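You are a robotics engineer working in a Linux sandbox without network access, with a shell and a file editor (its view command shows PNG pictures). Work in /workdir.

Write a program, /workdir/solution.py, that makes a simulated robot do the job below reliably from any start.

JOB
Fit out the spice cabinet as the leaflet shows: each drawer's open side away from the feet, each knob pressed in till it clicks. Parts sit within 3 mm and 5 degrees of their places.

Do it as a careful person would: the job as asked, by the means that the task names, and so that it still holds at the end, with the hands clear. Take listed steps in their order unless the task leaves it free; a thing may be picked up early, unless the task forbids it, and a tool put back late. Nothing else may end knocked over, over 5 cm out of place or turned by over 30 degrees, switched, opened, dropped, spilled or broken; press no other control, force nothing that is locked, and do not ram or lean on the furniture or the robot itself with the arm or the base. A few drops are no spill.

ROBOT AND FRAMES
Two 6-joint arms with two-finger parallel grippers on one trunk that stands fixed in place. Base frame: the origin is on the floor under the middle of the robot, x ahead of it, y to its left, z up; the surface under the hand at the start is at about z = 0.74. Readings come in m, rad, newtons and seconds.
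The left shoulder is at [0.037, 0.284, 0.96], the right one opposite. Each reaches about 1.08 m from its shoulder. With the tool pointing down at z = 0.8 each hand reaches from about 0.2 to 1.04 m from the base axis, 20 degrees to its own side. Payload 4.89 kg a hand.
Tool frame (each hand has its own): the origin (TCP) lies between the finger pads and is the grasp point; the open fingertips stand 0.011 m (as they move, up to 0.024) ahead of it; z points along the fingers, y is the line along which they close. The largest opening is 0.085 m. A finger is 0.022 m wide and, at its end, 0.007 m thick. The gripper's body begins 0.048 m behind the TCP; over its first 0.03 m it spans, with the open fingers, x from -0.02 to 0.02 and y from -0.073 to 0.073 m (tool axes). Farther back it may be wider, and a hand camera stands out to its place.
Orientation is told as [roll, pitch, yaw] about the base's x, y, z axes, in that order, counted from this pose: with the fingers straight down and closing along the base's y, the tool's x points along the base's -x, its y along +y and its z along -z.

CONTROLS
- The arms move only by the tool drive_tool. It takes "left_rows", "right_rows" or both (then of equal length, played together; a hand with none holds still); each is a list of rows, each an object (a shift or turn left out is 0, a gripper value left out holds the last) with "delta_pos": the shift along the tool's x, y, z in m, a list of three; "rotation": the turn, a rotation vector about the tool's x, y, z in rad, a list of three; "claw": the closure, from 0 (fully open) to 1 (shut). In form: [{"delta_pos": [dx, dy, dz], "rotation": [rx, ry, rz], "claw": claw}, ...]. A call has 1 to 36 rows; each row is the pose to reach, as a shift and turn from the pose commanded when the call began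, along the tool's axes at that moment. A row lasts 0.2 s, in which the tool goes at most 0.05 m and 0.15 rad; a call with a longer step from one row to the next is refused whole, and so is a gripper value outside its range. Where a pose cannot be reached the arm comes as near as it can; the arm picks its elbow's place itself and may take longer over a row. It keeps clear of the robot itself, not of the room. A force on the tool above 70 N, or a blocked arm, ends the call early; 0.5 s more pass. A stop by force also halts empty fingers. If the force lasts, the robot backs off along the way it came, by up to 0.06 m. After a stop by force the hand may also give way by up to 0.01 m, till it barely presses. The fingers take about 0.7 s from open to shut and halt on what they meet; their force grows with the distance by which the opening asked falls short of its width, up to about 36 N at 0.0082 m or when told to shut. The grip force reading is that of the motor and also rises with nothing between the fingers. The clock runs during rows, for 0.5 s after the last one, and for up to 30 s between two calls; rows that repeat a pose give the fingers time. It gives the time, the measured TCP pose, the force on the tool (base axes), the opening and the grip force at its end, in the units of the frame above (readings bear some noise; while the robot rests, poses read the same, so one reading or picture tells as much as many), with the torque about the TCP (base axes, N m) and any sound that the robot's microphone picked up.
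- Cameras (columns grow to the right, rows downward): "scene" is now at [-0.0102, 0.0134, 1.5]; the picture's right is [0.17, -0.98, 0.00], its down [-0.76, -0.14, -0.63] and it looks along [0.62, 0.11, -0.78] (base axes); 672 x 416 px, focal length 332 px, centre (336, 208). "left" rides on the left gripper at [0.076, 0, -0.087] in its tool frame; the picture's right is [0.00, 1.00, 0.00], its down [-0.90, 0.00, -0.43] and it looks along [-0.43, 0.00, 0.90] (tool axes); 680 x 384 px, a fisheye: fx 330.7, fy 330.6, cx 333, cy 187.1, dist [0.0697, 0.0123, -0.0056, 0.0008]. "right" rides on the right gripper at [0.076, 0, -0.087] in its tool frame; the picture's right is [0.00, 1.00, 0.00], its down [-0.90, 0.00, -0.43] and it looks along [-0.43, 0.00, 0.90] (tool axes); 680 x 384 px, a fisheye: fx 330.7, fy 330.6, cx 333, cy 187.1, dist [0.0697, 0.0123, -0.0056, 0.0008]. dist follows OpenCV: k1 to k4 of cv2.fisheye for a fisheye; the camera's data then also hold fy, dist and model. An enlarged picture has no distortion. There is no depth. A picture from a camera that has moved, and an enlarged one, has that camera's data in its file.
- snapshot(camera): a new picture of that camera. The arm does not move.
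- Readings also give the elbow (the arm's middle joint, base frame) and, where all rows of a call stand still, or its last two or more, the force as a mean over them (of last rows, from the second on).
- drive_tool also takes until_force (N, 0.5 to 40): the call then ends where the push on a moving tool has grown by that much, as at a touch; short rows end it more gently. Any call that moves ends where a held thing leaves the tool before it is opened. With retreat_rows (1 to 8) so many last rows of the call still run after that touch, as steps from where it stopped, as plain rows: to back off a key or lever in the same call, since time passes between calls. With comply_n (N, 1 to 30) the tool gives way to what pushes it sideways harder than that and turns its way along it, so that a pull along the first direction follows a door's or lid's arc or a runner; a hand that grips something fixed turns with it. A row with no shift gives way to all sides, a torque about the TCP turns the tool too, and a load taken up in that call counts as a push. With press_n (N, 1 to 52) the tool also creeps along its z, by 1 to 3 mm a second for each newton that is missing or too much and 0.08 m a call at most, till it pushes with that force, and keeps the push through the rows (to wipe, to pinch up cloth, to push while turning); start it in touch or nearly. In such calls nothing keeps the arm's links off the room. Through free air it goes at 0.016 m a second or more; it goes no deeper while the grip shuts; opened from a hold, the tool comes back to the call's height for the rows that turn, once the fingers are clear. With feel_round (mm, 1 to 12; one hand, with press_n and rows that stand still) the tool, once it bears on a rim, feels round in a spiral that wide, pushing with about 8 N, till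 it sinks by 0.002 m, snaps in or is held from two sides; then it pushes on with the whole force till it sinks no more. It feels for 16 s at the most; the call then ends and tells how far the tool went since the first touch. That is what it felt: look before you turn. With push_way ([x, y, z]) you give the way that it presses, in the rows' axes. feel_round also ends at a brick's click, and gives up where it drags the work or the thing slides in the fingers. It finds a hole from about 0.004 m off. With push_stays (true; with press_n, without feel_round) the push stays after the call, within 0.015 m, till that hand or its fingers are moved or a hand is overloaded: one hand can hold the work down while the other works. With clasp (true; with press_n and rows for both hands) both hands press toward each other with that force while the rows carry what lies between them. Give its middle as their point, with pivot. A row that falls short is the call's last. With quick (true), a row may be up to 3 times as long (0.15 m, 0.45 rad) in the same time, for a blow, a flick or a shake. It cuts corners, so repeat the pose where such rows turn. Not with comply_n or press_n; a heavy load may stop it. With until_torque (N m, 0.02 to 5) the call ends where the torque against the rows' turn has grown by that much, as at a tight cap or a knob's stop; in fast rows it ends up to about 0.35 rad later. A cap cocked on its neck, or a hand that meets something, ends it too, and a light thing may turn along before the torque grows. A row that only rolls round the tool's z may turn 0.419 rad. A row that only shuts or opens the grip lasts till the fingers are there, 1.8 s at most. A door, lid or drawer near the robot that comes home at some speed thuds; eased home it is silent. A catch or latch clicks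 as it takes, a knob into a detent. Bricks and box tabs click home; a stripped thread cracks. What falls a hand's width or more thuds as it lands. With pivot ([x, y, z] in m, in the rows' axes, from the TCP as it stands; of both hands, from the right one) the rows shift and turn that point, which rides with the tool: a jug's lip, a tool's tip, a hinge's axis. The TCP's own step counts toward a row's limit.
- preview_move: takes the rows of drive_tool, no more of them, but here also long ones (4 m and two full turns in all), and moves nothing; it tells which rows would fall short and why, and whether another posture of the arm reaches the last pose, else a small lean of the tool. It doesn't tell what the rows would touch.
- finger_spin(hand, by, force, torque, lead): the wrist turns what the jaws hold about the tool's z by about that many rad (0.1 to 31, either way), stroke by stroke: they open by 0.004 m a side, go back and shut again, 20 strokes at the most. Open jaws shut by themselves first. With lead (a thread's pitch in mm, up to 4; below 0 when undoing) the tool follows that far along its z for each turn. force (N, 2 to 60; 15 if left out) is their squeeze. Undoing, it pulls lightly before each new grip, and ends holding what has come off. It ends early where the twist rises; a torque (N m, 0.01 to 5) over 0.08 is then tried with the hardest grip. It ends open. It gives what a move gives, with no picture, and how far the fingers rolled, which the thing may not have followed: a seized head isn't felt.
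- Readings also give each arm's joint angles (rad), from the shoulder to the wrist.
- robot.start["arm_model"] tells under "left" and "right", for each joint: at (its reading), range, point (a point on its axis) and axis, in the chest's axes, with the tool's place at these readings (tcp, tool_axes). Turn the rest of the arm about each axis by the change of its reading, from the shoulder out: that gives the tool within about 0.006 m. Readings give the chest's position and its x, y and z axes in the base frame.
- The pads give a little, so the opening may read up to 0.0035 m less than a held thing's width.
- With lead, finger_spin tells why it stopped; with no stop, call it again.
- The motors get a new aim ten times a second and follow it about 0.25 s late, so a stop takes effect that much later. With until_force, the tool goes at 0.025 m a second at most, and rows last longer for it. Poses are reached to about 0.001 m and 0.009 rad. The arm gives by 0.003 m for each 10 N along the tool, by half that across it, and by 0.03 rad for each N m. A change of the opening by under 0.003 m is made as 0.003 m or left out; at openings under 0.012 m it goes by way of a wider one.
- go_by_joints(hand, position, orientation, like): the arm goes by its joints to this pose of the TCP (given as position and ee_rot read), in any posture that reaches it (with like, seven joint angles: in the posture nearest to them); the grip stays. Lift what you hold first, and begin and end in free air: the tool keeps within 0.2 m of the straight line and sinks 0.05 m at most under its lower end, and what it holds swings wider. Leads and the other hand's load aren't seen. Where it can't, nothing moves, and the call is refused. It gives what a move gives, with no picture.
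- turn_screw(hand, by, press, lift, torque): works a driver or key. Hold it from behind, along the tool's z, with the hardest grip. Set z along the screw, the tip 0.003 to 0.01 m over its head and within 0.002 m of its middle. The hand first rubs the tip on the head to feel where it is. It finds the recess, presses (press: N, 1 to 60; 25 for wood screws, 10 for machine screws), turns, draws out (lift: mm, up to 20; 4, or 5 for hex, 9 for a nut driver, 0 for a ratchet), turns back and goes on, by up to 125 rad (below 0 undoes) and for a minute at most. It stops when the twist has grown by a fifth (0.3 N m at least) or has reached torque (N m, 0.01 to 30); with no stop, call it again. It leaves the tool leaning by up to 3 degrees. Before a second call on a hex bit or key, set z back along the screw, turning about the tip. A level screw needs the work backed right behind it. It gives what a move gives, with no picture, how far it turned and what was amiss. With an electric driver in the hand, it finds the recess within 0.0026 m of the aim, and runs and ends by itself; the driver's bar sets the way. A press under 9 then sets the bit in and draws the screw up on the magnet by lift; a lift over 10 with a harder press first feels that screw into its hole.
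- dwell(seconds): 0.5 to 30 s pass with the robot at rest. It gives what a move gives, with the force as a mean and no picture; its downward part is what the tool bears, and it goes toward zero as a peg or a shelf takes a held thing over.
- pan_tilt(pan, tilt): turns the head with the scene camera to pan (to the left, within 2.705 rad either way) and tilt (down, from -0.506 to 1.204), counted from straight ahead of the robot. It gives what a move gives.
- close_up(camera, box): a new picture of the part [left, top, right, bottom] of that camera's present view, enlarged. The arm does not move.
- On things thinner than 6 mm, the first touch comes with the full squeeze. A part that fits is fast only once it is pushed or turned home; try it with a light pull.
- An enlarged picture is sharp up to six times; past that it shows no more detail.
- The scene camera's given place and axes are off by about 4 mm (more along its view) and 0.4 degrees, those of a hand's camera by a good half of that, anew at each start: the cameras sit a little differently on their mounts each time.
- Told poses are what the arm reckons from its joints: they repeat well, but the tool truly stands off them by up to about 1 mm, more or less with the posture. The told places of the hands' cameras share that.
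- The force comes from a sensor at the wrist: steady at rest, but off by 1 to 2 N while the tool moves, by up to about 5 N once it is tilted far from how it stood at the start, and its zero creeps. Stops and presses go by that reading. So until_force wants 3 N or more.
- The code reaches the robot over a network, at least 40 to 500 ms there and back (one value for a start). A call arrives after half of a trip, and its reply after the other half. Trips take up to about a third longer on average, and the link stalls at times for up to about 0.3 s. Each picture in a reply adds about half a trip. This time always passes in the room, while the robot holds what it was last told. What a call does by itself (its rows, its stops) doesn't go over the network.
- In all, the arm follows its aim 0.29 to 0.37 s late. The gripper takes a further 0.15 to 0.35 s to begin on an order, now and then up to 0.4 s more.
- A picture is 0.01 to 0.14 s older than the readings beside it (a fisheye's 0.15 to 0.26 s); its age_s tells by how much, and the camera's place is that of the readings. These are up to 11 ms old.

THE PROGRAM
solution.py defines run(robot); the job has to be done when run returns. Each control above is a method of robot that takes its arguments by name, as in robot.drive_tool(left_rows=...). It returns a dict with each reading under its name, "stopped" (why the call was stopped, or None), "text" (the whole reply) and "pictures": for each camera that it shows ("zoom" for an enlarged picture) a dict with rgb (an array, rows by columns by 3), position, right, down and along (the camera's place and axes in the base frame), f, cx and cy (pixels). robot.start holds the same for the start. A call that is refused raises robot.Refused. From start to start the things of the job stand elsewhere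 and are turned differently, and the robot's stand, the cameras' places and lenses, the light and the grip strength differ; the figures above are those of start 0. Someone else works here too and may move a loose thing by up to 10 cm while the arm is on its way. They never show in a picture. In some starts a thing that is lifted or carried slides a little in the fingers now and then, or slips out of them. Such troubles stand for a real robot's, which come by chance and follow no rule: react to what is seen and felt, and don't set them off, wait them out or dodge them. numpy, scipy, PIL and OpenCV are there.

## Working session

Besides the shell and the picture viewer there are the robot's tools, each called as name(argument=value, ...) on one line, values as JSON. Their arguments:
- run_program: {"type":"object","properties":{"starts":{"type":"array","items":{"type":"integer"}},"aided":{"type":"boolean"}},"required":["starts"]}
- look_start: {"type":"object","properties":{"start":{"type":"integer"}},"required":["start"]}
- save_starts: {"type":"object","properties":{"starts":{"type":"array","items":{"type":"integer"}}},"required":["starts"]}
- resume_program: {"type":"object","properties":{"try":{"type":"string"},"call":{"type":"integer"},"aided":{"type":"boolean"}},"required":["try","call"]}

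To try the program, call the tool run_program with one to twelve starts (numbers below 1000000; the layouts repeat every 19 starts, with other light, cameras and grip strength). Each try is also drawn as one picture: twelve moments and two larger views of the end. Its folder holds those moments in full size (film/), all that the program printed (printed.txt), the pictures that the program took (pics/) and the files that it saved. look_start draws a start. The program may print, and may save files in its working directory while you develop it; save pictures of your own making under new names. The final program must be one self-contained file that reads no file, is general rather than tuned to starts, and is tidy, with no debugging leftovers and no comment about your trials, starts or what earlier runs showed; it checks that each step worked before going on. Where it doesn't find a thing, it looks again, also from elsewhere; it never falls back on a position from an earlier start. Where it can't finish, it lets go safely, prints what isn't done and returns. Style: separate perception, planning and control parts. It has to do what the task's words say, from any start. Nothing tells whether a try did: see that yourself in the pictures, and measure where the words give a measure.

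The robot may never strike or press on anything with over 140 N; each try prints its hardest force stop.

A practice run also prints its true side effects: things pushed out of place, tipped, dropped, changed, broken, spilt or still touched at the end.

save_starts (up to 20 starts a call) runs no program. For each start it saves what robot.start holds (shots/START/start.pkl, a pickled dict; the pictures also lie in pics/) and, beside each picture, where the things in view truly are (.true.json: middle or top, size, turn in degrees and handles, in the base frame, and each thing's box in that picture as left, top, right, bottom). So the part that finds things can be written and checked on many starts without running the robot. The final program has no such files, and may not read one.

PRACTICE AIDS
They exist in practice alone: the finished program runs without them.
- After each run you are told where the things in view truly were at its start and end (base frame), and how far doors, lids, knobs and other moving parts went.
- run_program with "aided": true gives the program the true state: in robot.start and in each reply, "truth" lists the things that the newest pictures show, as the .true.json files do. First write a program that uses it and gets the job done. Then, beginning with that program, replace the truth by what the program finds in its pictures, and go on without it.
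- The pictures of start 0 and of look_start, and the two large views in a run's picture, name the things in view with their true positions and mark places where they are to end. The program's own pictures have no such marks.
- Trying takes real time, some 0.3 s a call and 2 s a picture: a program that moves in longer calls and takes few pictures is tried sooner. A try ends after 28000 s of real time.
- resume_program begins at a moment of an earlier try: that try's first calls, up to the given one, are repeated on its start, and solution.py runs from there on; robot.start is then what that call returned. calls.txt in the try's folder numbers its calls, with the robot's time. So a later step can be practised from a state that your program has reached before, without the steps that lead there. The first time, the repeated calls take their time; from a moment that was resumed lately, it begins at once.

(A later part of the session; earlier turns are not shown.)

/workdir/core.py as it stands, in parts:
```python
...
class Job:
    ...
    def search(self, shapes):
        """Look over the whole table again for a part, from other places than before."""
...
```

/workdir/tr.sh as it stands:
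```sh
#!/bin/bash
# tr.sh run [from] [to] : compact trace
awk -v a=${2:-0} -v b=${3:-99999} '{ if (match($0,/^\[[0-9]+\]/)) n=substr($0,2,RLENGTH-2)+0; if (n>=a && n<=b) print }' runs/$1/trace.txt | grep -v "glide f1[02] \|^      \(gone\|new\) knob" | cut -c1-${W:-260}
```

View /workdir/tmp/v.png

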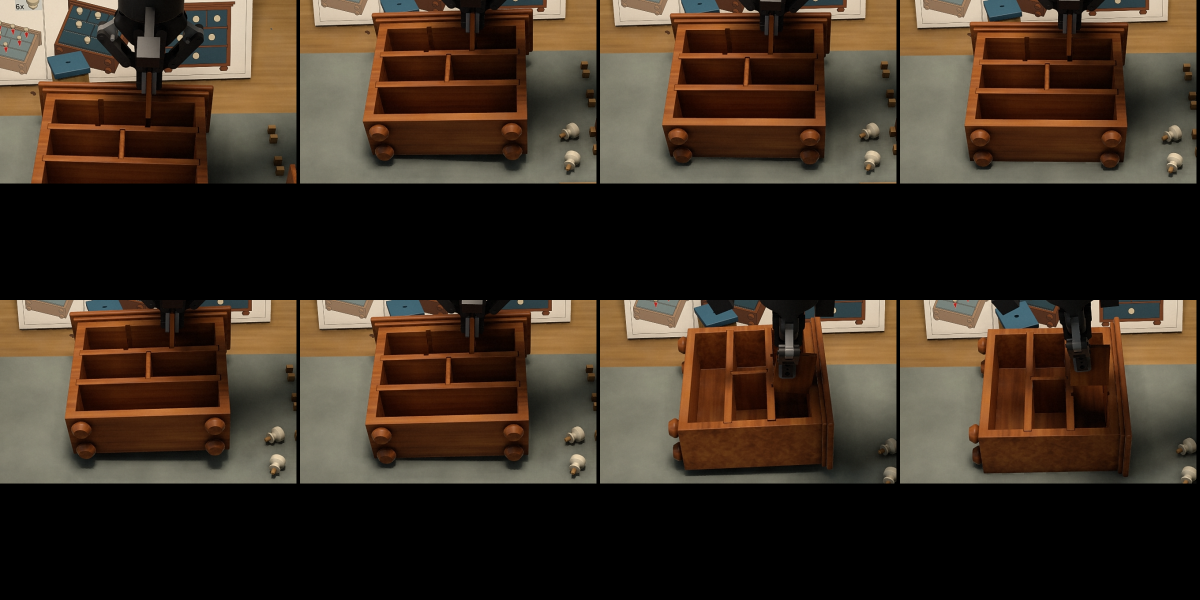

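```bash
cd /workdir && cat src/d_scene.py
```

```text
# ---- Finding the fixed things ---------------------------------------------------------

MAT_LEVEL = TABLE_HEIGHT + MAT_THICKNESS
POSSIBLE, LIKELY, SURE = 0.57, 0.67, 0.78


def blobs(mask, least_area):
    """Pixel lists of a mask's connected parts, the largest first."""
    count, index, stats, _ = cv2.connectedComponentsWithStats(mask.astype(np.uint8))
    order = [part for part in 1 + np.argsort(-stats[1:count, cv2.CC_STAT_AREA])
             if stats[part, cv2.CC_STAT_AREA] >= least_area]
    return [np.argwhere(index == part)[:, ::-1] for part in order]


def find_carcass(view):
    """The carcass's pose, from the large red patches of a picture of the table, or None."""
    found = []
    for pixels in blobs(view.labels == RED, 1000)[:3]:
        near = view.on_level(pixels.mean(0), MAT_LEVEL + CARCASS_DEPTH / 2)
        frames = guesses(CARCASS, view, pixels.mean(0), (MAT_LEVEL, MAT_LEVEL), 300, np.eye(4))
        rough = colour_search(CARCASS, frames, [view], [], (MAT_LEVEL, MAT_LEVEL), spreads((12, 12, 0), (0, 0, 10)))[0][0]
        merits = [colour_merits(view, CARCASS, near, [])]
        for spin in CARCASS.spins:
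            frame = fit(CARCASS, rough @ spin, [view], spreads((8, 8, 1), (0.3, 0.3, 3)))
            found.append((support(CARCASS, frame, [view]), colour_scores(CARCASS, frame[None], [view], merits)[0], frame))
        agreed, _, frame = max(found, key=lambda entry: entry[0] * entry[1])
        if agreed > 0.55:
            return frame
    return None


def find_slab(shape, view, frames):
    """The best of many poses for a board that is wood on a plain ground, or plain on wood; or None."""
    wood = cv2.blur((view.labels == WOOD).astype(np.float32), (5, 5)) * (1 if shape.colour == WOOD else -1)
    edges = shape.edges[::max(1, len(shape.edges) // 50)]
    reach = min(10 * MM, 0.3 * np.ptp(shape.corners[:, 0])) * unit((edges[:, 6:9] + edges[:, 9:12]) * [1, 1, 0])

    def scores(trials):
        total = 0
        for side in (-1, 1):
            pixels = view.project(apply(trials, edges[:, :3] + side * reach))[0]
            column, row = np.moveaxis(np.clip(pixels, 0, view.size - 1).astype(int), -1, 0)
            total = total - side * wood[row, column].mean(1)
        return total

    for scale in (1, 0.6, 0.3, 0.15):
        frames = frames[np.argsort(-scores(frames))[:60]]
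        steps = RANDOM.normal(size=(1200, 6)) * spreads((12, 20, 0), (0, 0, 3)) * scale
        frames = np.r_[frames, [nudged(frame, step) for frame, step in zip(itertools.cycle(frames), steps)]]
    merit = scores(frames)
    return frames[merit.argmax()] if merit.max() > 0.2 else None


def find_fixtures(carcass, wide, views):
    """The mat under the carcass, the leaflet behind it and the knobs' rack, as far as they are found."""
    found = []
    for shape, stand, low, high, tolerance in (
            (MAT, shift(z=MAT_THICKNESS), (-0.1, -0.25, -0.2), (0.1, 0.25, 0.2), spreads((3, 3, 0), (0, 0, 0.5))),
            (LEAFLET, LEAFLET_ON_STAND, (0.12, -0.4, -0.5), (0.5, 0.4, 0.5), spreads((5, 5, 1), (0.3, 0.5, 1.5))),
            (RACK, shift(z=MAT_THICKNESS + 10 * MM), (-0.2, -0.4, -0.2), (0.2, 0.4, 0.2),
             spreads((3, 5, 0), (0, 0, 1)))):
        x, y, angle = RANDOM.uniform(low, high, (15000, 3)).T
        frames = np.tile(np.eye(4), (len(x), 1, 1))
        frames[:, :3, :3] = Rotation.from_rotvec(np.outer(angle, UP)).as_matrix()
        frames[:, :3, 3] = np.c_[x, y, np.full(len(x), -CARCASS_DEPTH - MAT_THICKNESS)]
        frame = find_slab(shape, wide, carcass.frame @ frames @ stand)
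        if frame is not None:
            found.append(Thing(shape, fit(shape, frame, [wide] + views, tolerance, [carcass])))
    return found


# ---- Finding the parts ----------------------------------------------------------------

def near_side(thing, eye):
    """Points on a thing's surface, and the share that each has in what the eye sees of the thing."""
    points, normals = apply(thing.frame, thing.shape.points), thing.shape.normals @ thing.frame[:3, :3].T
    weights = np.maximum((unit(eye - points) * normals).sum(1), 0) * thing.shape.areas
    return points, weights / weights.sum()


def share_seen(thing, view, things):
    """How much of a thing's near side is in a picture and not hidden."""
    points, weights = near_side(thing, view.eye)
    return weights @ (view.inside(view.project(points)[0]) & ~view.hidden(points, things))


def colour_share(thing, views, things):
    """How much of what should show of a thing's main block has its colour; a knob in shade looks grey."""
    shape, agreed, total = thing.shape, 0.0, 1e-9
    main = shape.colours == shape.colour
    points, normals = apply(thing.frame, shape.points[main]), shape.normals[main] @ thing.frame[:3, :3].T
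    for view in views:
        pixels = view.project(points)[0]
        seen = view.inside(pixels) & ~view.hidden(points, things)
        if shape in DRAWERS:
            seen &= ~sight_blocked(apply(inverse(thing.frame), view.eye), shape.points[main], shape.boxes[1:] * 0.99)
        labels = view.labels[tuple(pixels[seen].round().astype(int).T[::-1])]
        weights = (np.maximum((unit(view.eye - points) * normals).sum(1), 0) * shape.areas[main])[seen]
        agreed += weights @ ((labels == shape.colour) + 0.85 * (labels == GREY) * (shape is KNOB))
        total += weights @ (labels != DARK)
    return agreed / total


def hollowness(thing, views, things):
    """How much darker than their rims the two long sides of a drawer look inside: open side first."""
    half = thing.shape.boxes[1][1, 1]
    depths = np.linspace(-64, -20, 8) * MM
    rim = [(y, z) for y in (-half + 2 * MM, half - 2 * MM) for z in depths]
    inner = [(y, z) for y in (-half + 7 * MM, half - 7 * MM) for z in depths]
    results = []
    for side in (1, -1):
        rim_points, inner_points = (apply(thing.frame, [(side * 22.4 * MM, y, z) for y, z in part])
                                    for part in (rim, inner))
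        drops = []
        for view in views:
            eye = apply(inverse(thing.frame), view.eye)
            (rim_pixels, depth), (inner_pixels, _) = view.project(rim_points), view.project(inner_points)
            seen = (view.inside(rim_pixels) & view.inside(inner_pixels) & ~view.hidden(rim_points, things)
                    & ~view.hidden(inner_points, things) & (depth / view.focal < 1.1 * MM)
                    & (side * unit(eye - thing.shape.middle - [side * 22.4 * MM, 0, 0])[0] > 0.25))
            bright, dark = (view.contrast[(*pixels[seen].round().astype(int).T[::-1], 0)]
                            for pixels in (rim_pixels, inner_pixels))
            drops += list(bright - dark)
        results.append(np.mean(drops) if len(drops) >= 6 else None)
    return results


def edge_votes(thing, views, things):
    """Number of a thing's edge points that the views show, less the number that they lack."""
    return sum((2 * EdgeProbe(view, thing.shape, thing.frame, 1.2 * MM, things).agreement() - 1).sum() for view in views)


def settled(thing, views, things, spread):
    """The thing fitted to the views' edges; a knob's frame is spun to keep its y axis level."""
    frame = fit(thing.shape, thing.frame, views, spread, things)
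    if thing.shape is KNOB:
        frame = frame @ turn(z=np.arctan2(-frame[2, 1], -frame[2, 0]))
    return Thing(thing.shape, frame)


def groove_signs(thing, views, things):
    """For both faces of a shelf and each place of a groove: above 0 where one shows, below 0 where none does."""
    along, signs = np.arange(-56, 56.1, 0.5), np.zeros((2, len(GROOVE_PLACES)))
    zones = np.abs(along[2:-2] - np.array(GROOVE_PLACES)[:, None]) < 6
    for (row, face), view in itertools.product(enumerate((1, -1)), views):
        if face * unit(apply(inverse(thing.frame), view.eye))[0] < 0.15:
            continue
        points = apply(thing.frame, np.stack(np.meshgrid(5 * face, along, np.linspace(-31, 31, 32)), -1)[:, 0] * MM)
        pixels = view.project(points)[0]
        seen = view.inside(pixels) & ~view.hidden(points, things)
        seen = seen[4:] & seen[:-4]
        shades = cv2.remap(view.contrast[..., 0], pixels.astype(np.float32), None, cv2.INTER_LINEAR)
        slopes = np.abs(((shades[4:] - shades[:-4]) * seen).sum(1)) / np.maximum(seen.sum(1), 1)
        clear = seen.sum(1) >= 8
        plain = slopes[clear & ~zones.any(0)]
        for column, zone in enumerate(zones):
            if clear[zone].all() and len(plain) > 30:
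                signs[row, column] += np.clip(np.log(slopes[zone].max() / (3 * np.quantile(plain, 0.9) + 0.01)), -0.7, 0.7)
    return signs


def best_match(thing, views, things):
    """The thing as the kind of shelf, and turned the way, that its grooves bear out; as it is, in case of doubt."""
    if thing.shape not in SHELVES:
        return thing
    signs = groove_signs(thing, views, things)
    best, best_merit = thing, (signs * thing.shape.grooves).sum() + 0.35
    for shape, (spin, order) in itertools.product(SHELVES, ((0, 1), (np.pi, -1))):
        merit = (signs[::order] * shape.grooves).sum()
        if merit + 0.01 * (shape is thing.shape) > best_merit:
            best, best_merit = Thing(shape, thing.frame @ turn(z=spin)), merit + 0.01 * (shape is thing.shape)
    return best


def plausibility(thing, views, things):
    """From 0 to 1: how well colours and edges bear a thing out."""
    return colour_share(thing, views, things) * np.sqrt(support(thing.shape, thing.frame, views, things))


def overlap(thing, others):
    """How deep a thing reaches into the others."""
    points = apply(thing.frame, np.r_[thing.shape.points, [thing.shape.middle]])
    return -min([0.0] + [other.distance(points).min() for other in others])


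def is_at_rest(thing, others, slack):
    """Whether a board comes near enough to the others, on all sides of its middle, to be borne by them."""
    points = apply(thing.frame, np.r_[thing.shape.corners, thing.shape.edges[::2, :3]])
    gaps = np.min([points[:, 2] - TABLE_HEIGHT] + [other.distance(points) for other in others
                                                   if other.distance(thing.middle) < thing.shape.radius + slack], axis=0)
    bearings = np.arange(8) * np.pi / 4
    reach = (points[gaps < slack] - thing.middle)[:, :2] @ np.array([np.cos(bearings), np.sin(bearings)])
    return (reach > -slack).any(0).all()


def polished(thing, views, things, spread):
    """The thing fitted to the views and turned the way they bear out best; it is believed less if it can't lie so."""
    screens = [other for other in things if other.shape is not MAT]
    spins = (0, np.pi / 2) if thing.shape is SMALL_DRAWER else (0,)
    fits = [settled(Thing(thing.shape, thing.frame @ turn(z=spin)), views, screens, spread * (1 + spin)) for spin in spins]
    best = best_match(max(fits, key=lambda match: edge_votes(match, views, screens)), views, screens)
    best.belief = plausibility(best, views, screens)
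    if overlap(best, [other for other in things if other.shape is CARCASS]) > 2.5 * MM:
        best.belief *= 0.8
    if best.shape in BOARDS and not is_at_rest(best, things, 5 * MM):
        best.belief *= 0.85
    return best


# ---- Finding a board by its straight edges, where colour does not set it off -----------

def straight_edges(view, things):
    """The straight edges of red things in a picture that no known thing has, as pairs of end pixels."""
    detector = cv2.createLineSegmentDetector(cv2.LSD_REFINE_STD, 0.7, 0.8, 0.9)
    pictures = (60 * (view.contrast[..., 0] - 2.2), 128 + 60 * cv2.GaussianBlur(view.contrast[..., 2], (0, 0), 1.2))
    found = [detector.detect(np.clip(picture, 0, 255).astype(np.uint8))[0] for picture in pictures]
    ends = np.concatenate([lines.reshape(-1, 2, 2) for lines in found if lines is not None] + [np.zeros((0, 2, 2))])
    column, row = ends.mean(1).clip(0, view.size - 1).astype(int).T
    reddish = cv2.blur((view.labels == RED).astype(np.float32), (9, 9))[row, column] > 0.15
    ends = ends[reddish & (np.linalg.norm(ends[:, 1] - ends[:, 0], axis=1) > 18)]
    known = np.array([apply(thing.frame, edge[:2]) for thing in things if thing.shape is not KNOB
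                      for corners in thing.shape.boxes for edge in box_edges(corners, 0)])
    sights, rays = unit(known - view.eye), view.rays(ends)
    middles = unit(sights.sum(1))
    aside = np.abs(rays @ unit(np.cross(sights[:, 0], sights[:, 1])).T).max(1)
    within = unit(rays.sum(1)) @ middles.T > (middles * sights[:, 0]).sum(1)
    return ends[~(within & (aside * np.linalg.norm(known.mean(1) - view.eye, axis=1) < 1.8 * MM)).any(1)]


class EdgeMap:
    """How near each pixel of a view is to an unexplained straight edge of each direction."""

    SECTORS = 12

    def __init__(self, view, things):
        self.view, self.ends = view, straight_edges(view, things)
        self.rays = view.rays(self.ends)
        self.planes = unit(np.cross(self.rays[:, 0], self.rays[:, 1]))
        layers = np.full((self.SECTORS, *view.size[::-1]), 255, np.uint8)
        for ends, sector in zip(self.ends, self._sectors(self.ends[:, 1] - self.ends[:, 0])):
            for nearby in (np.floor(sector), np.ceil(sector)):
                cv2.line(layers[int(nearby) % self.SECTORS], *ends.round().astype(int).tolist(), 0)
        self.distances = np.array([cv2.distanceTransform(layer, cv2.DIST_L2, 3).clip(0, 99).astype(np.float16)
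                                   for layer in layers])

    def _sectors(self, steps):
        return np.arctan2(steps[..., 1], steps[..., 0]) * self.SECTORS / np.pi

    def merits(self, points, directions, tolerance):
        """From 0 to 1: how well an edge of the picture lies on each bit of an edge in the room."""
        pixels, depth = self.view.project(points)
        sectors = self._sectors(self.view.project(points + MM * directions)[0] - pixels).round().astype(int)
        column, row = np.moveaxis(np.clip(pixels + 0.5, 0, self.view.size - 1).astype(int), -1, 0)
        away = self.distances[sectors % self.SECTORS, row, column] * depth / self.view.focal
        return np.maximum(0, 1 - np.square(np.minimum(away / tolerance, 1))) * self.view.inside(pixels)

    def paired(self, other):
        """Edges near the table's top, as pairs of ends, that would look like one edge here and one in another map."""
        own, partner = np.nonzero(np.abs(self.planes @ other.planes.T) < 0.985)
        reach = ((other.planes[partner] @ (other.view.eye - self.view.eye))[:, None]
                 / np.einsum("nej,nj->ne", self.rays[own], other.planes[partner]))
        ends = self.view.eye + reach[..., None] * self.rays[own]
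        start, end = np.moveaxis(other.ends[partner, None], 2, 0)
        shares = np.sort(((other.view.project(ends)[0] - start) * (end - start)).sum(-1) / np.square(end - start).sum(-1))
        shared = np.ptp(shares.clip(0, 1), axis=1) > 0.5 * np.maximum(np.ptp(shares, axis=1), 1)
        return ends[shared & (np.abs(ends[..., 2] - TABLE_HEIGHT - 0.11) < 0.11).all(1)]
< truncated lines 269-290 >
...dge(shape, start, end):
    """The poses of a board at which one of its edges covers a line."""
    half, length, frames = shape.boxes[0][1], np.linalg.norm(end - start), []
    rolls = np.array([turn(z=roll * DEG) for roll in range(0, 360, 4)])
    for axis, side in itertools.product(np.flatnonzero(2 * half > length - 4 * MM), (1, -1)):
        corner = half * np.roll((0, 1, side), axis)
        play = max(half[axis] - length / 2, 0)
        for slide in np.linspace(-play, play, min(1 + int(play / (2 * MM)), 12)):
            frames.append(frame_along((start + end) / 2, end - start) @ rolls @ shift(z=slide)
                          @ turn(*swing(np.eye(3)[axis], UP)) @ pose(-corner))
    return np.concatenate(frames + [np.zeros((0, 4, 4))])


def edge_scores(shape, frames, maps, tolerance):
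    """How well the unexplained edges of some views bear out each of many poses of a board."""
    edges = shape.edges[np.linspace(0, len(shape.edges) - 1, 40).astype(int)]
    points = apply(frames, edges[:, :3])
    directions, first, second = (edges[:, column:column + 3] @ np.swapaxes(frames[:, :3, :3], 1, 2) for column in (3, 6, 9))
    scores = np.zeros(len(frames))
    for edge_map in maps:
        sight = edge_map.view.eye - points
        seen = ((first * sight).sum(-1) > 0) | ((second * sight).sum(-1) > 0)
        scores += (edge_map.merits(points, directions, tolerance) * seen).sum(1)
    return scores


def novelty(thing, maps, things):
    """Share of a thing's visible edges that lie on unexplained edges of the views."""
    merits = []
    for edges in maps:
        points, directions, _ = thing.shape.outline(apply(inverse(thing.frame), edges.view.eye))
        points, directions = apply(thing.frame, points), directions @ thing.frame[:3, :3].T
        seen = edges.view.inside(edges.view.project(points)[0]) & ~edges.view.hidden(points, things)
        merits += list(edges.merits(points[seen], directions[seen], 2 * MM))
    return sum(merits) / max(len(merits), 150)


def trace_board(shape, views, things):
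    """The board that best accounts for the straight edges which no known thing has, or None."""
    maps, screens = [EdgeMap(view, things) for view in views], [thing for thing in things if thing.shape is not MAT]
    cores = np.array(list(itertools.product((-1, 0, 1), repeat=3))) * (shape.boxes[0][1] - 2.5 * MM)
    candidates = []
    for start, end in edges_in_room(maps, things, np.ptp(shape.corners), 30):
        frames = poses_on_edge(shape, start, end)
        frames = frames[apply(frames, cores)[..., 2].min(1) > TABLE_HEIGHT]
        for thing in things:
            if thing.distance(start) < 2 * shape.radius:
                frames = frames[thing.distance(apply(frames, cores)).min(1) > 0]
        showing = sorted(maps, key=lambda edges: -edges.merits((start + end) / 2, unit(end - start), 2 * MM))
        frames = frames[np.argsort(-edge_scores(shape, frames, showing[:3], 4 * MM))[:100]]
        frames = np.array([frame for frame in frames if is_at_rest(Thing(shape, frame), things, 6 * MM)])
        if len(frames):
            scores = edge_scores(shape, frames, maps, 3 * MM)
            candidates.append((scores.max(), frames[scores.argmax()]))
    boards = [polished(Thing(shape, frame), views, things, spreads(2, 2))
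              for _, frame in sorted(candidates, key=lambda candidate: -candidate[0])[:3]]
    boards = [(novelty(board, maps, screens) * board.belief, board) for board in boards
              if board.belief > LIKELY and overlap(board, things) < 3 * MM and is_at_rest(board, things, 4 * MM)]
    merit, best = max(boards, key=lambda entry: entry[0], default=(0, None))
    return best if merit > 0.3 else None


# ---- Keeping track ----------------------------------------------------------------------

def in_hand(part, views, tool, things):
    """A part that is pinched at about a pose, fitted to the views; it may have sunk or swung between the pads."""
    shape, closing = part.shape, tool[:3, 1]
    level = unit(np.cross(closing, UP))
    play = 2.5 if shape is KNOB else 0.25
    sunk, swung = (fit(shape, part.frame, views, spread, things, np.c_[level, closing, np.cross(level, closing)])
                   for spread in (spreads((0.7, 0.4, 3), (play, 0.6 + play, play)),
                                  spreads((5, 0.5, 6), (2 * play, 8 + 2 * play, 2 * play))))
    has_swung = support(shape, swung, views, things) > support(shape, sunk, views, things) + 0.05
    found = Thing(shape, swung if has_swung else sunk)
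    found.belief = support(shape, found.frame, views[:1], things)
    return found


def is_reversed(part, views, things):
    """Whether the side of a part that is meant for the feet shows the wrong grooves, or is open."""
    if part.shape in DRAWERS:
        return (hollowness(part, views, things)[1] or 0) > 0.2
    return best_match(part, views, things) is not part


def align(view, anchor, things):
    """Correct a view so that a known thing appears where it is; return that correction."""
    seen_at = fit(anchor.shape, anchor.frame, [view], spreads((0.8, 0.8, 0.6), (0.02, 0.02, 0.25)), things)
    correction = anchor.frame @ inverse(seen_at)
    view.correction = correction @ view.correction
    return correction


class Seat:
    """A place, in the frame of the thing that takes it, where a part of a shape is to end."""

    def __init__(self, shape, anchor, place):
        self.shape, self.anchor, self.place, self.part = shape, anchor, place, None
        self.kinds = SHELVES if shape in SHELVES else (shape,)

    @property
    def frame(self):
        return self.anchor.frame @ self.place

    @property
    def top(self):
        return apply(self.frame, self.shape.corners[:, 2].max() * UP)


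class Scene:
    """Where the carcass, the things round it, the loose parts and the fitted parts are."""

    def __init__(self, carcass):
        self.carcass = Thing(CARCASS, carcass)
        self.fixtures, self.loose, self.fitted = [], [], []

    def things(self, but=None):
        return [thing for thing in [self.carcass] + self.fixtures + self.fitted + self.loose if thing is not but]

    def screens(self, but=None):
        """The things that may hide a part."""
        return [thing for thing in self.things(but) if thing.shape is not MAT]

    def follow_carcass(self, view):
        """Move the carcass and what is in it to where a view shows it; return whether the view bears that out."""
        screens, before = self.screens(self.carcass), self.carcass.frame
        if len(EdgeProbe(view, CARCASS, before, MM, screens).points) < 50:
            return True
        for spread in (spreads((1.5, 1.5, 0), (0, 0, 0.5)), spreads((8, 8, 0), (0, 0, 3))):
            frame = fit(CARCASS, before, [view], spread, screens)
            if support(CARCASS, frame, [view], screens) > 0.6:
                self.move_carcass(frame)
                return True
        return False

    def move_carcass(self, frame):
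        motion = frame @ inverse(self.carcass.frame)
        for thing in [self.carcass] + self.fitted:
            thing.frame = motion @ thing.frame

    def add_holders(self):
        """Note the blocks that stay behind when a standing board is taken."""
        for thing in self.loose:
            if thing.shape in HOLDERS and abs(thing.frame[2, 2]) > 0.98:
                foot = np.r_[thing.frame[:2, 3], self.carcass.frame[2, 3] - CARCASS_DEPTH + 35 * MM]
                self.fixtures.append(Thing(HOLDERS[thing.shape], pose(foot) @ turn(z=heading(thing.frame))))

    def ground(self, points, radius, things):
        """Lowest and highest level at which something near the points could rest on the table or the things."""
        heights = np.arange(TABLE_HEIGHT, TABLE_HEIGHT + 0.1, MM)
        columns = np.array([[(*point[:2] + radius * np.array(step), height) for height in heights]
                            for point in points for step in itertools.product((-1, 0, 1), repeat=2)])
        solid = np.min([thing.distance(columns) for thing in things if thing.shape is not LEAFLET], axis=0) < 0.5 * MM
        levels = np.where(solid, heights, TABLE_HEIGHT).max(1)
        return levels.min(), levels.max()

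    def unexplained(self, view, colour):
        """Patches of a colour that no known thing accounts for: a pixel, its width, and whether it is all in view."""
        known = [thing.grown(3 * MM) for thing in self.things() if thing.shape.colour == colour]
        known += [Thing(LEAFLET, thing.frame, thing.boxes + [[0.04 * (colour == BLUE), 0, 0], [0, 0, 0]])
                  for thing in self.fixtures if thing.shape is LEAFLET]
        mask = (view.labels == colour) & ~cv2.resize(view.behind(known, 2.0), tuple(view.size)).astype(bool)
        depth = cv2.distanceTransform(np.pad(mask, 1).astype(np.uint8), cv2.DIST_L2, 3)[1:-1, 1:-1]
        seeds = []
        for pixels in blobs(mask, 30):
            widths = depth[pixels[:, 1], pixels[:, 0]]
            core = pixels[widths > 0.8 * widths.max()]
            seed = core[np.argmin(np.linalg.norm(core - core.mean(0), axis=1))]
            point = view.on_level(seed, MAT_LEVEL + 0.02)
            size = np.linalg.norm(point - view.eye) / view.focal
            slim, least = (4.5, 130) if colour == WHITE else (3, 300)
            if (widths.max() * size > slim * MM and len(pixels) * size ** 2 > least * MM ** 2
                    and (colour != WHITE or widths.max() * size < 16 * MM)
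                    and 0.2 < point[0] < 1.05 and abs(point[1]) < 0.75):
                seeds.append((seed, widths.max(), view.inside(pixels, 12).all()))
        return seeds

    def identify(self, view, pixel, shapes, views):
        """The part, of one of the shapes, that best accounts for a pixel; or None."""
        low, high = (view.on_level(pixel, MAT_LEVEL + height) for height in (0.02, 0.11))
        things = self.screens()
        solid = [thing for thing in things if thing.shape is LEAFLET or thing not in self.fixtures]
        best, best_merit = None, 0
        for usual in (True, False):
            for shape in shapes:
                heights = self.ground([low] if usual else [low, high], min(shape.radius, 0.03),
                                      [thing for thing in self.things() if not usual or thing not in self.loose])
                frames = guesses(shape, view, pixel, heights, 400 if usual else 2000, USUAL[shape] if usual else None)
                seeing = [other for other in views if other is view
                          or other.inside(other.project(apply(frames, shape.boxes[:1].mean(1)).mean((0, 1)))[0], 10)]
                size = 0.25 * min(shape.radius, 0.03) / MM
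                spread = spreads(size, (0, 0, 15) if usual else 15)
                for frame, score in colour_search(shape, frames, seeing, things, heights, spread, 2 if usual else 3):
                    if score > best_merit:
                        thing = polished(Thing(shape, frame), seeing, self.things(), spreads(1.5, 3 if shape is KNOB else 1.5))
                        merit = score * thing.belief ** 4
                        if thing.belief > POSSIBLE and merit > best_merit and overlap(thing, solid) < 4 * MM:
                            best, best_merit = thing, merit
            if best is not None and best.belief > SURE + 0.05:
                break
        return best

    def lacks(self, shapes, belief=LIKELY):
        """Whether a part of one of the shapes has not been found with that much belief."""
        found = sum(thing.shape in shapes for thing in self.fitted + [part for part in self.loose if part.belief > belief])
        return found < sum(KIT[shape] for shape in shapes)

    def recheck(self, views, near):
        """Fit anew the loose parts that the views don't bear out; take out and return those left in doubt."""
        doubtful = []
        for thing in list(self.loose):
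            others = self.screens(thing)
            central = near is not None and np.linalg.norm(thing.middle - near) < 0.01
            seeing = [view for view in views if share_seen(thing, view, others) > (0.3 if central else 0.8)]
            if seeing and plausibility(thing, seeing, others) < (1 if central else SURE if thing.belief < SURE else POSSIBLE):
                thing.become(polished(thing, seeing, self.things(thing), spreads(3, 3)))
                if thing.belief < SURE:
                    self.loose.remove(thing)
                    doubtful.append(thing)
        return doubtful

    def add(self, thing):
        """Note a part that may well be there, unless a likelier one takes up its room."""
        if thing is not None and thing.belief > POSSIBLE:
            rivals = [other for other in self.loose if max(overlap(thing, [other]), overlap(other, [thing])) > 2.7 * MM]
            if all(other.belief < thing.belief for other in rivals):
                self.loose = [other for other in self.loose if other not in rivals] + [thing]

    def update(self, views, near=None):
        """Check the loose parts that the views show, and add those that are lacking or lie near a point."""
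        doubtful = self.recheck(views, near)
        for shapes in (DRAWERS, BOARDS, (KNOB,)):
            colour = shapes[0].colour
            seeds = [(whole, width, view, pixel) for view in views for pixel, width, whole in self.unexplained(view, colour)]
            for whole, _, view, pixel in sorted(seeds, key=lambda seed: seed[:2], reverse=True):
                close = near is not None and np.linalg.norm(view.on_level(pixel, near[2]) - near) < 0.09
                alike = [thing.grown(2 * MM) for thing in self.loose if thing.shape in shapes]
                if (close or self.lacks(shapes) and (whole or near is None)) and not view.hidden(
                        view.eye + 2 * view.rays([pixel]), alike)[0]:
                    self.add(self.identify(view, pixel, [shape for shape in shapes if shape is not UPPER_SHELF], views))
        for shapes in (SHELVES, (PARTITION,)):
            if near is not None and len(views) >= 4 and self.lacks(shapes, SURE):
                unsure = [thing for thing in self.loose if thing.shape in BOARDS and thing.belief < SURE]
                self.add(trace_board(shapes[0], views, [thing for thing in self.things() if thing not in unsure]))
        for thing in doubtful:
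            self.add(thing)

    def refine(self, thing, views):
        """Fit a loose part closely, and turn a drawer's frame to its open side; return whether that is known."""
        others = self.screens(thing)
        thing.become(polished(thing, views, self.things(thing), spreads(1.5, 2)))
        if thing.shape not in DRAWERS:
            return True
        ahead, behind = hollowness(thing, views, others)
        lead = (0.2 if ahead is None else ahead) - (0.2 if behind is None else behind)
        if lead < 0:
            thing.frame = thing.frame @ turn(z=np.pi)
        return abs(lead) > (0.25 if None not in (ahead, behind) else 0.15)
```

```bash
cd /workdir && cat > t_slide.py <<'E'
import re,glob,numpy as np
rows=[]
for f in sorted(glob.glob('runs/01[0-8]_start*/trace.txt')):
    if '/017_' in f: continue
    first=False
    for l in open(f):
        if 'taken gap' in l: first=True
        elif first and 'in_hand' in l:
            first=False
            m=re.search(r'in_hand (\[.*?\])(\[.*?\]) ([a-z -]+) \[',l)
            t,r=np.array(eval(m[1])),np.array(eval(m[2]))
            rows.append((np.linalg.norm(t),np.linalg.norm(r),f.split('/')[1],l.strip()[:170]))
print(len(rows))
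for r in sorted(rows,key=lambda r:-r[0]-r[1])[:26]: print(r[2],r[3])
E
python3 t_slide.py
```

```text
254
018_start4 [115]    in_hand [-3.6,-2.7,24.9][1.1,7.5,-0.4] three-groove shelf [660.0,1.0,851.0] tilt8.0 b0.91 ~three-groove e[3.4,3.9,-2.7] tilt8 dyaw0.5 ['0.91', '0.65']
018_start6 [773]    in_hand [-1.7,-1.3,6.8][5.9,16.7,17.2] knob [488.0,202.0,779.0] tilt75.4 b0.44 ~peg knob e[-4.6,1.4,-6.4] tilt84 dyaw36.7 ['0.44']
018_start9 [1091]    in_hand [-0.4,0.1,4.6][-1.0,16.1,-12.0] knob [470.0,350.0,780.0] tilt109.3 b0.30 ~peg knob e[3.0,2.7,-5.0] tilt90 dyaw-16.1 ['0.30']
018_start5 [1202]    in_hand [-4.0,-0.2,-0.6][1.4,0.9,12.9] knob [427.0,202.0,784.0] tilt91.0 b0.95 ~peg knob e[-0.5,1.4,0.2] tilt92 dyaw-150.0 ['0.95']
018_start5 [1263]    in_hand [4.9,-0.9,-2.4][4.7,-1.4,-1.1] knob [424.0,-1.0,863.0] tilt5.1 b0.83 ['0.83', '0.85']
016_start5 [151]    in_hand [-0.7,0.0,8.3][0.1,0.8,0.3] partition [479.0,1.0,867.0] tilt1.0 b0.50 ~partition e[-1.9,-0.3,8.7] tilt2 dyaw0.0 ['0.50', '0.96']
018_start7 [967]    in_hand [0.0,-1.6,-3.5][0.2,3.4,3.4] knob [541.0,248.0,788.0] tilt96.4 b0.31 ~peg knob e[-3.0,-2.6,4.0] tilt96 dyaw14.6 ['0.31']
018_start5 [543]    in_hand [0.7,0.8,7.8][0.1,0.4,0.1] partition [591.0,181.0,795.0] tilt89.9 b0.90 ~partition e[-1.1,0.7,9.3] tilt114 dyaw-105.4 ['0.90']
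015_start2 [384]    in_hand [0.0,1.8,7.2][0.6,0.5,0.2] medium drawer [532.0,-48.0,869.0] tilt1.0 b0.96 ~medium spice e[0.2,0.2,-0.5] tilt1 dyaw0.1 ['0.96', '0.97']
018_start7 [987]    in_hand [-0.3,2.6,0.1][-2.2,-2.5,3.6] knob [577.0,50.0,863.0] tilt5.1 b0.67 ~peg knob e[0.7,0.1,-0.6] tilt4 dyaw167.8 ['0.67', '1.00']
018_start4 [281]    in_hand [-3.6,-1.6,-1.9][-0.4,2.3,-1.6] partition [712.0,-30.0,878.0] tilt2.5 b0.80 ~partition e[-3.9,-0.1,-6.3] tilt7 dyaw1.3 ['0.80', '0.89']
016_start7 [656]    in_hand [1.1,0.2,-1.7][1.3,-4.0,-2.7] knob [581.0,249.0,788.0] tilt97.3 b0.47 ~peg knob e[0.4,3.4,1.5] tilt93 dyaw-13.2 ['0.47']
018_start4 [460]    in_hand [-3.0,-1.3,2.9][-0.4,2.5,-0.1] partition [712.0,-34.0,872.0] tilt1.8 b0.93 ~partition e[-0.8,0.3,0.1] tilt2 dyaw0.0 ['0.93', '0.95']
015_start2 [540]    in_hand [-0.1,2.4,-0.2][-1.5,-4.0,1.3] knob [588.0,3.0,861.0] tilt4.5 b0.85 ~peg knob e[1.1,0.8,0.2] tilt3 dyaw84.3 ['0.85', '0.00']
015_start2 [190]    in_hand [-1.8,-0.3,4.5][0.0,1.8,-0.8] partition [590.0,32.0,868.0] tilt1.5 b1.00 ~partition e[2.5,1.1,-4.7] tilt1 dyaw0.6 ['1.00', '0.88']
016_start7 [867]    in_hand [-1.8,-1.4,-0.0][1.1,1.3,-4.1] knob [542.0,248.0,786.0] tilt94.2 b0.93 ~peg knob e[1.0,-0.5,-1.3] tilt93 dyaw164.9 ['0.93']
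018_start9 [876]    in_hand [-0.6,0.7,-1.7][-2.0,2.4,-3.3] knob [537.0,152.0,864.0] tilt4.3 b0.42 ~peg knob e[0.1,-0.0,0.5] tilt4 dyaw142.5 ['0.42', '0.87']
013_start1 [485]    in_hand [-1.9,-0.2,-0.9][-2.8,0.9,3.0] knob [589.0,101.0,864.0] tilt4.3 b0.82 ~peg knob e[2.3,1.3,0.6] tilt4 dyaw85.3 ['0.86', '0.00']
018_start4 [943]    in_hand [2.1,-0.3,-2.7][-1.4,-0.9,-2.3] knob [746.0,-28.0,867.0] tilt3.5 b0.70 ~peg knob e[-0.4,0.2,1.2] tilt3 dyaw111.3 ['0.70', '0.83']
015_start2 [61]    in_hand [-0.8,0.9,5.0][-0.5,-0.8,0.6] one-groove shelf [504.0,1.0,867.0] tilt1.0 b0.83 ~one-groove s e[0.4,0.6,-0.2] tilt1 dyaw-0.6 ['0.83', '0.96']
018_start12 [1186]    in_hand [0.3,0.6,-3.0][1.1,2.0,1.9] knob [626.0,8.0,865.0] tilt3.2 b0.74 ~peg knob e[-1.5,1.0,0.1] tilt1 dyaw101.7 ['0.74', '0.77']
016_start8 [615]    in_hand [0.0,-0.9,-2.0][-1.4,3.1,-1.4] knob [688.0,117.0,864.0] tilt4.0 b0.95 ~peg knob e[-0.1,1.1,-0.6] tilt1 dyaw136.1 ['0.95', '0.37']
018_start5 [82]    in_hand [0.6,-1.1,5.1][0.3,0.3,-0.1] one-groove shelf [452.0,-1.0,868.0] tilt0.7 b1.00 ~one-groove s e[0.4,-0.3,0.3] tilt0 dyaw0.3 ['1.00', '0.99']
018_start5 [978]    in_hand [0.5,-0.3,5.0][0.3,0.4,-0.1] long drawer [420.0,-2.0,873.0] tilt0.6 b0.99 ~long spice d e[0.2,0.1,0.0] tilt0 dyaw-0.2 ['0.99', '0.99']
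018_start4 [921]    in_hand [-0.7,-2.2,0.3][-0.0,-3.2,0.1] knob [540.0,218.0,785.0] tilt96.0 b0.90 ~peg knob e[-0.2,-2.0,-0.2] tilt98 dyaw40.1 ['0.90']
015_start2 [575]    in_hand [1.0,1.7,1.2][-0.8,0.6,2.9] knob [442.0,202.0,784.0] tilt92.2 b0.86 ~peg knob e[1.5,0.5,-1.4] tilt93 dyaw153.8 ['0.86']
```

```bash
cd /workdir && W=150 ./tr.sh 018_start5 170 720 | grep -v "align\|^      \(gone\|new\) \(small\|medium\|long\)" | head -90
```

```text
[188]    feel True 15 ..-1>0.4,-0.4,0.5 ..-1>1.0,-0.1,0.5 ..-1>2.9,0.0,2.2 +1.-1>2.9,0.1,1.1 ..-1>3.1,0.5,0.7 +1.-1>3.9,-0.1,0.4 +1.-1>3.8,0.3,-1.0 +1
[192]    carcass True [-1.0,0.0,0.0][-0.0,0.0,-0.0] sup0.99
[194]    in_hand [2.8,0.5,8.7][0.7,-9.9,-0.1] partition [475.0,0.0,867.0] tilt169.9 b0.83 ~partition e[4.5,-0.8,-8.9] tilt44 dyaw-0.4 ['0.83', '0.90']
[198]    in_hand [-0.7,0.0,1.8][-0.3,0.1,-0.8] partition [478.0,0.0,874.0] tilt179.3 b0.78 ~partition e[2.2,-0.8,-11.3] tilt55 dyaw0.8 ['0.78', '0.72'
[215]    feel True 15 ..-1>-0.1,0.0,-0.6 ..-1>0.0,0.1,-0.5 ..-1>0.2,0.4,-0.4 ..-1>0.1,0.2,-0.7 ..-1>-0.2,-0.1,-0.7 ..-1>-0.1,-0.2,-0.7 ..-1>-0.6,0.4,-
[221]    in_hand [0.1,0.6,0.0][-0.2,0.1,-0.5] partition [478.0,1.0,875.0] tilt179.3 b0.84 ~partition e[3.0,0.0,-10.6] tilt55 dyaw0.6 ['0.84', '0.65']
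[237]    feel True 15 ..-1>-0.0,0.1,0.1 ..-1>-0.3,-0.6,-0.2 ..-1>-0.3,-0.4,-0.1 ..-1>-0.1,-0.6,0.3 ..-1>-0.1,-0.6,0.0 ..-1>0.0,-0.5,0.0 ..-1>0.1,-0.1,
[243]    in_hand [0.6,-0.1,-1.1][-0.1,-0.0,0.2] partition [478.0,-0.0,876.0] tilt179.8 b0.80 ~partition e[2.2,-0.1,-9.4] tilt54 dyaw0.7 ['0.80', '0.84
[261]    feel True 15 ..-1>-0.4,-0.4,0.2 ..-1>-0.0,-0.2,0.1 ..-1>-0.3,-0.0,-0.1 ..-1>-0.6,-0.4,-0.5 ..-1>-0.8,-0.5,0.2 ..-1>-0.9,-0.3,0.3 ..-1>-0.8,0.
[267]    in_hand [5.3,-0.0,-1.9][-0.4,-27.0,0.4] partition [475.0,-0.0,879.0] tilt153.1 b0.92 ~partition e[-1.4,-0.2,-6.0] tilt54 dyaw0.9 ['0.92', '0.
[271]    in_hand [3.6,0.3,-5.8][-0.4,8.7,0.3] partition [481.0,1.0,882.0] tilt171.5 b0.93 ~partition e[-1.9,-0.2,1.9] tilt81 dyaw-0.5 ['0.93', '0.94']
[275]    in_hand [0.5,-0.5,-0.4][-0.0,0.1,-0.1] partition [478.0,-0.0,875.0] tilt179.8 b0.96 ~partition e[-2.6,-0.1,2.2] tilt73 dyaw0.1 ['0.96', '0.87
[291]    feel True 15 ..-1>0.2,0.2,0.4 ..-1>0.6,-0.0,0.3 ..-1>0.4,0.0,0.2 ..-1>1.0,0.0,0.2 ..-1>0.6,0.0,-0.0 ..-1>0.4,-0.1,0.1 ..-1>0.5,0.6,0.1 ..-1>0
[293] MISHAP in insert the partition does not go in
[293]  UNLOAD
[296]    in_hand [-4.2,0.4,8.9][0.2,2.2,0.1] partition [567.0,182.0,799.0] tilt178.1 b1.00 ~partition e[-3.9,3.8,-2.5] tilt68 dyaw0.3 ['1.00']
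[298]    glide f4 left [0.8,-0.1,9.7] F [-1.6  0.8  0.6]
[300]    put down partition [570.0,180.0,792.0] tilt179.7 b1.00 ~partition e[-0.7,1.9,-10.4] tilt68 dyaw-0.2
[302]    carcass True [-2.2,-1.5,-0.0][-0.0,0.0,0.5] sup0.99
[302]  LOOK_ROUND [570.0,180.0,792.0]
[311]  update 7s 
      gone partition [577.0,173.0,783.0] tilt179.3 b0.48 ~partition e[-6.5,7.0,9.3] tilt90 dyaw0.7 
      new partition [583.0,167.0,775.0] tilt90.8 b0.85 ~partition e[-1.0,0.9,1.3] tilt90 dyaw-7.4
[311] ATTEMPT partition [476.4,-1.6,824.8] cpu63
[316]  update 1s
[316]  refine True partition [444.0,-275.0,784.0] tilt0.5 b0.98 ~partition e[-0.3,0.1,0.2] tilt0 dyaw0.2
[316]  take right c0.2 w6 pick15(cam+0.3) place15 rel0.0
[321]    taken gap6.1 refit [0.4,-0.8,0.1][-1.0,0.2,0.1] off [0.2,0.0,-0.1][0.0,0.1,0.0]
[325]    in_hand [-0.4,-0.7,0.3][-0.2,-0.2,-0.2] partition [477.0,-1.0,874.0] tilt0.5 b0.77 ~partition e[-0.5,-0.5,-0.7] tilt1 dyaw-0.1 ['0.77', '0.93
[343]    feel True 15 ..-1>0.3,0.1,-0.5 ..-1>0.1,0.1,-0.7 ..-1>0.1,0.4,-0.8 ..-1>0.1,0.6,-0.7 ..-1>-0.3,0.2,-0.2 ..-1>-0.2,0.6,-0.2 ..-1>-0.3,0.5,0.1 
[350]    pressed -0.1
[352]    inspect partition [476.0,-2.0,790.0] tilt0.0 b0.99 ~partition e[-1.4,-0.5,-0.2] tilt0 dyaw-0.3 [-0.7,0.3,0.0][-0.0,-0.0,0.0]
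[352] ATTEMPT partition [532.8,-33.1,824.8] cpu64
[356]  update 2s 
[356]  refine True partition [445.0,-205.0,789.0] tilt0.2 b0.83 ~partition e[1.2,0.3,4.6] tilt0 dyaw-178.5
[356]  take right c0.1 w6 pick0(cam+0.0) place0 rel0.0
[361]    taken gap6.1 refit [-1.5,-0.6,0.0][0.1,0.2,-1.2] off [0.4,0.0,0.3][0.0,0.0,0.0]
[365]    in_hand [0.5,-0.6,2.9][-0.1,-0.2,-0.4] partition [531.0,-33.0,872.0] tilt0.3 b0.95 ~partition e[-1.6,0.3,1.4] tilt0 dyaw-180.0 ['0.95', '0.92
[384]    feel True 16 ..-1>-0.1,-0.1,0.2 ..-1>-0.3,-0.4,0.4 ..-1>-0.5,0.7,0.2 ..-1>-0.3,0.1,0.5 ..-1>0.2,0.1,1.1 ..-1>-0.4,-0.0,3.2 ..-1>-1.3,-0.3,5.5
[391]    pressed 0.0
[393]    inspect partition [532.0,-33.0,790.0] tilt0.0 b0.94 ~partition e[-0.7,-0.3,-0.2] tilt0 dyaw-0.3 [-0.5,-0.4,0.0][0.0,-0.0,-0.0]
[393] ATTEMPT partition [531.9,31.1,824.8] cpu68
[398]  update 0s
[398]  refine True partition [584.0,167.0,776.0] tilt90.6 b0.90 ~partition e[0.5,1.3,1.8] tilt90 dyaw20.0
[398]  take left c0.0 w6 pick1(cam+0.0) place0 rel0.0
[404]    taken gap6.1 refit [0.3,-0.8,0.0][-0.1,0.1,-0.3] off [0.2,-0.0,-0.1][-0.0,-0.2,0.0]
[406]    in_hand [0.1,1.5,-1.6][0.0,-0.2,0.3] partition [589.0,180.0,801.0] tilt89.8 b1.00 ~partition e[-1.1,0.3,2.6] tilt89 dyaw135.5 ['1.00']
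[408]    glide f4 left [0.3,-0.5,5.1] F [1.  0.2 1.4]
[410]    put down partition [590.0,179.0,777.0] tilt90.2 b1.00
[410] ATTEMPT partition [531.9,31.1,824.8] cpu71
[414]  update 0s
[414]  refine True partition [590.0,179.0,776.0] tilt90.5 b0.93 ~partition e[-0.1,0.3,1.8] tilt90 dyaw22.0
[414]  take left c0.0 w6 pick1(cam-0.0) place0 rel0.0
[420]    taken gap6.1 refit [0.8,-0.4,-0.3][0.3,0.2,0.1] off [0.3,0.0,0.5][0.0,-0.3,0.0]
[423]    in_hand [0.8,1.4,-1.8][0.2,0.7,0.2] partition [588.0,181.0,802.0] tilt89.2 b1.00 ~partition e[0.1,0.9,3.5] tilt89 dyaw178.9 ['1.00']
[425]    glide f4 left [0.0,0.1,5.1] F [0.8 0.3 0.9]
[427]    put down partition [589.0,180.0,777.0] tilt89.9 b1.00
[427] ATTEMPT partition [531.9,31.1,824.8] cpu74
[432]  update 0s
[432]  refine True partition [589.0,180.0,775.0] tilt89.4 b0.93 ~partition e[0.1,1.6,0.8] tilt90 dyaw175.0
[432]  take left c0.0 w6 pick1(cam+0.0) place0 rel0.0
[437]    taken gap6.1 refit [0.6,-0.1,0.1][-0.2,-0.3,0.5] off [0.2,0.0,-0.1][0.0,0.0,0.0]
[439]    in_hand [0.3,0.8,-1.1][0.1,0.0,0.2] partition [589.0,181.0,800.0] tilt90.1 b1.00 ~partition e[0.2,0.8,1.4] tilt90 dyaw-62.9 ['1.00']
[441]    glide f4 left [-0.1,0.3,3.7] F [0.7 0.1 1.1]
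[443]    put down partition [589.0,180.0,776.0] tilt90.1 b1.00
[443] ATTEMPT partition [531.9,31.1,824.8] cpu78
[448]  update 1s
[448]  refine True partition [589.0,180.0,776.0] tilt89.8 b0.94 ~partition e[0.1,1.1,1.6] tilt90 dyaw-148.8
[448]  DRAG partition [589.0,180.0,776.0] tilt89.8 b0.94 ~partition e[0.1,1.1,1.6] tilt90 dyaw-148.8
[451]    glide f4 left [-0.7,-0.6,4.5] F [0.7 0.  1.2]
[453]  LOOK_ROUND [589.0,180.0,776.0]
[461]  update 1s
[461] ATTEMPT partition [531.9,31.1,824.8] cpu81
[465]  update 0s
[465]  refine True partition [591.0,181.0,775.0] tilt89.5 b0.94 ~partition e[-0.2,0.8,1.2] tilt90 dyaw171.6
[465]  take left c0.0 w6 pick0(cam+0.0) place0 rel0.0
[470]    taken gap6.1 refit [0.4,0.0,0.0][-0.2,-0.2,0.3] off [-0.5,0.0,0.6][0.0,0.1,0.0]
[472]    in_hand [0.2,0.9,-1.6][0.1,-0.0,0.2] partition [590.0,181.0,800.0] tilt89.8 b1.00 ~partition e[0.1,0.7,2.2] tilt90 dyaw-163.1 ['1.00']
[474]    glide f4 left [0.4,-0.0,4.6] F [0.7 0.2 1.2]
[476]    put down partition [590.0,180.0,777.0] tilt90.2 b1.00
[476] ATTEMPT partition [531.9,31.1,824.8] cpu84
[481]  update 1s
[481]  refine True partition [590.0,180.0,775.0] tilt89.5 b0.94 ~partition e[-0.4,0.7,1.2] tilt90 dyaw-177.2
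[481]  take left c0.0 w6 pick1(cam+0.0) place0 rel0.0
[486]    taken gap6.1 refit [0.8,0.1,0.1][-0.1,-0.2,0.3] off [-0.0,0.0,-0.4][0.0,0.1,0.0]
[488]    in_hand [0.6,1.0,0.9][0.0,0.1,0.2] partition [589.0,181.0,798.0] tilt90.2 b1.00 ~partition e[1.1,0.7,0.2] tilt91 dyaw42.5 ['1.00']
[490]    glide f4 left [0.7,-0.2,2.2] F [ 1.4 -0.2  1.1]
[492]    put down partition [590.0,180.0,774.0] tilt89.6 b1.00
[492] ATTEMPT partition [531.9,31.1,824.8] cpu88
[497]  update 1s
```

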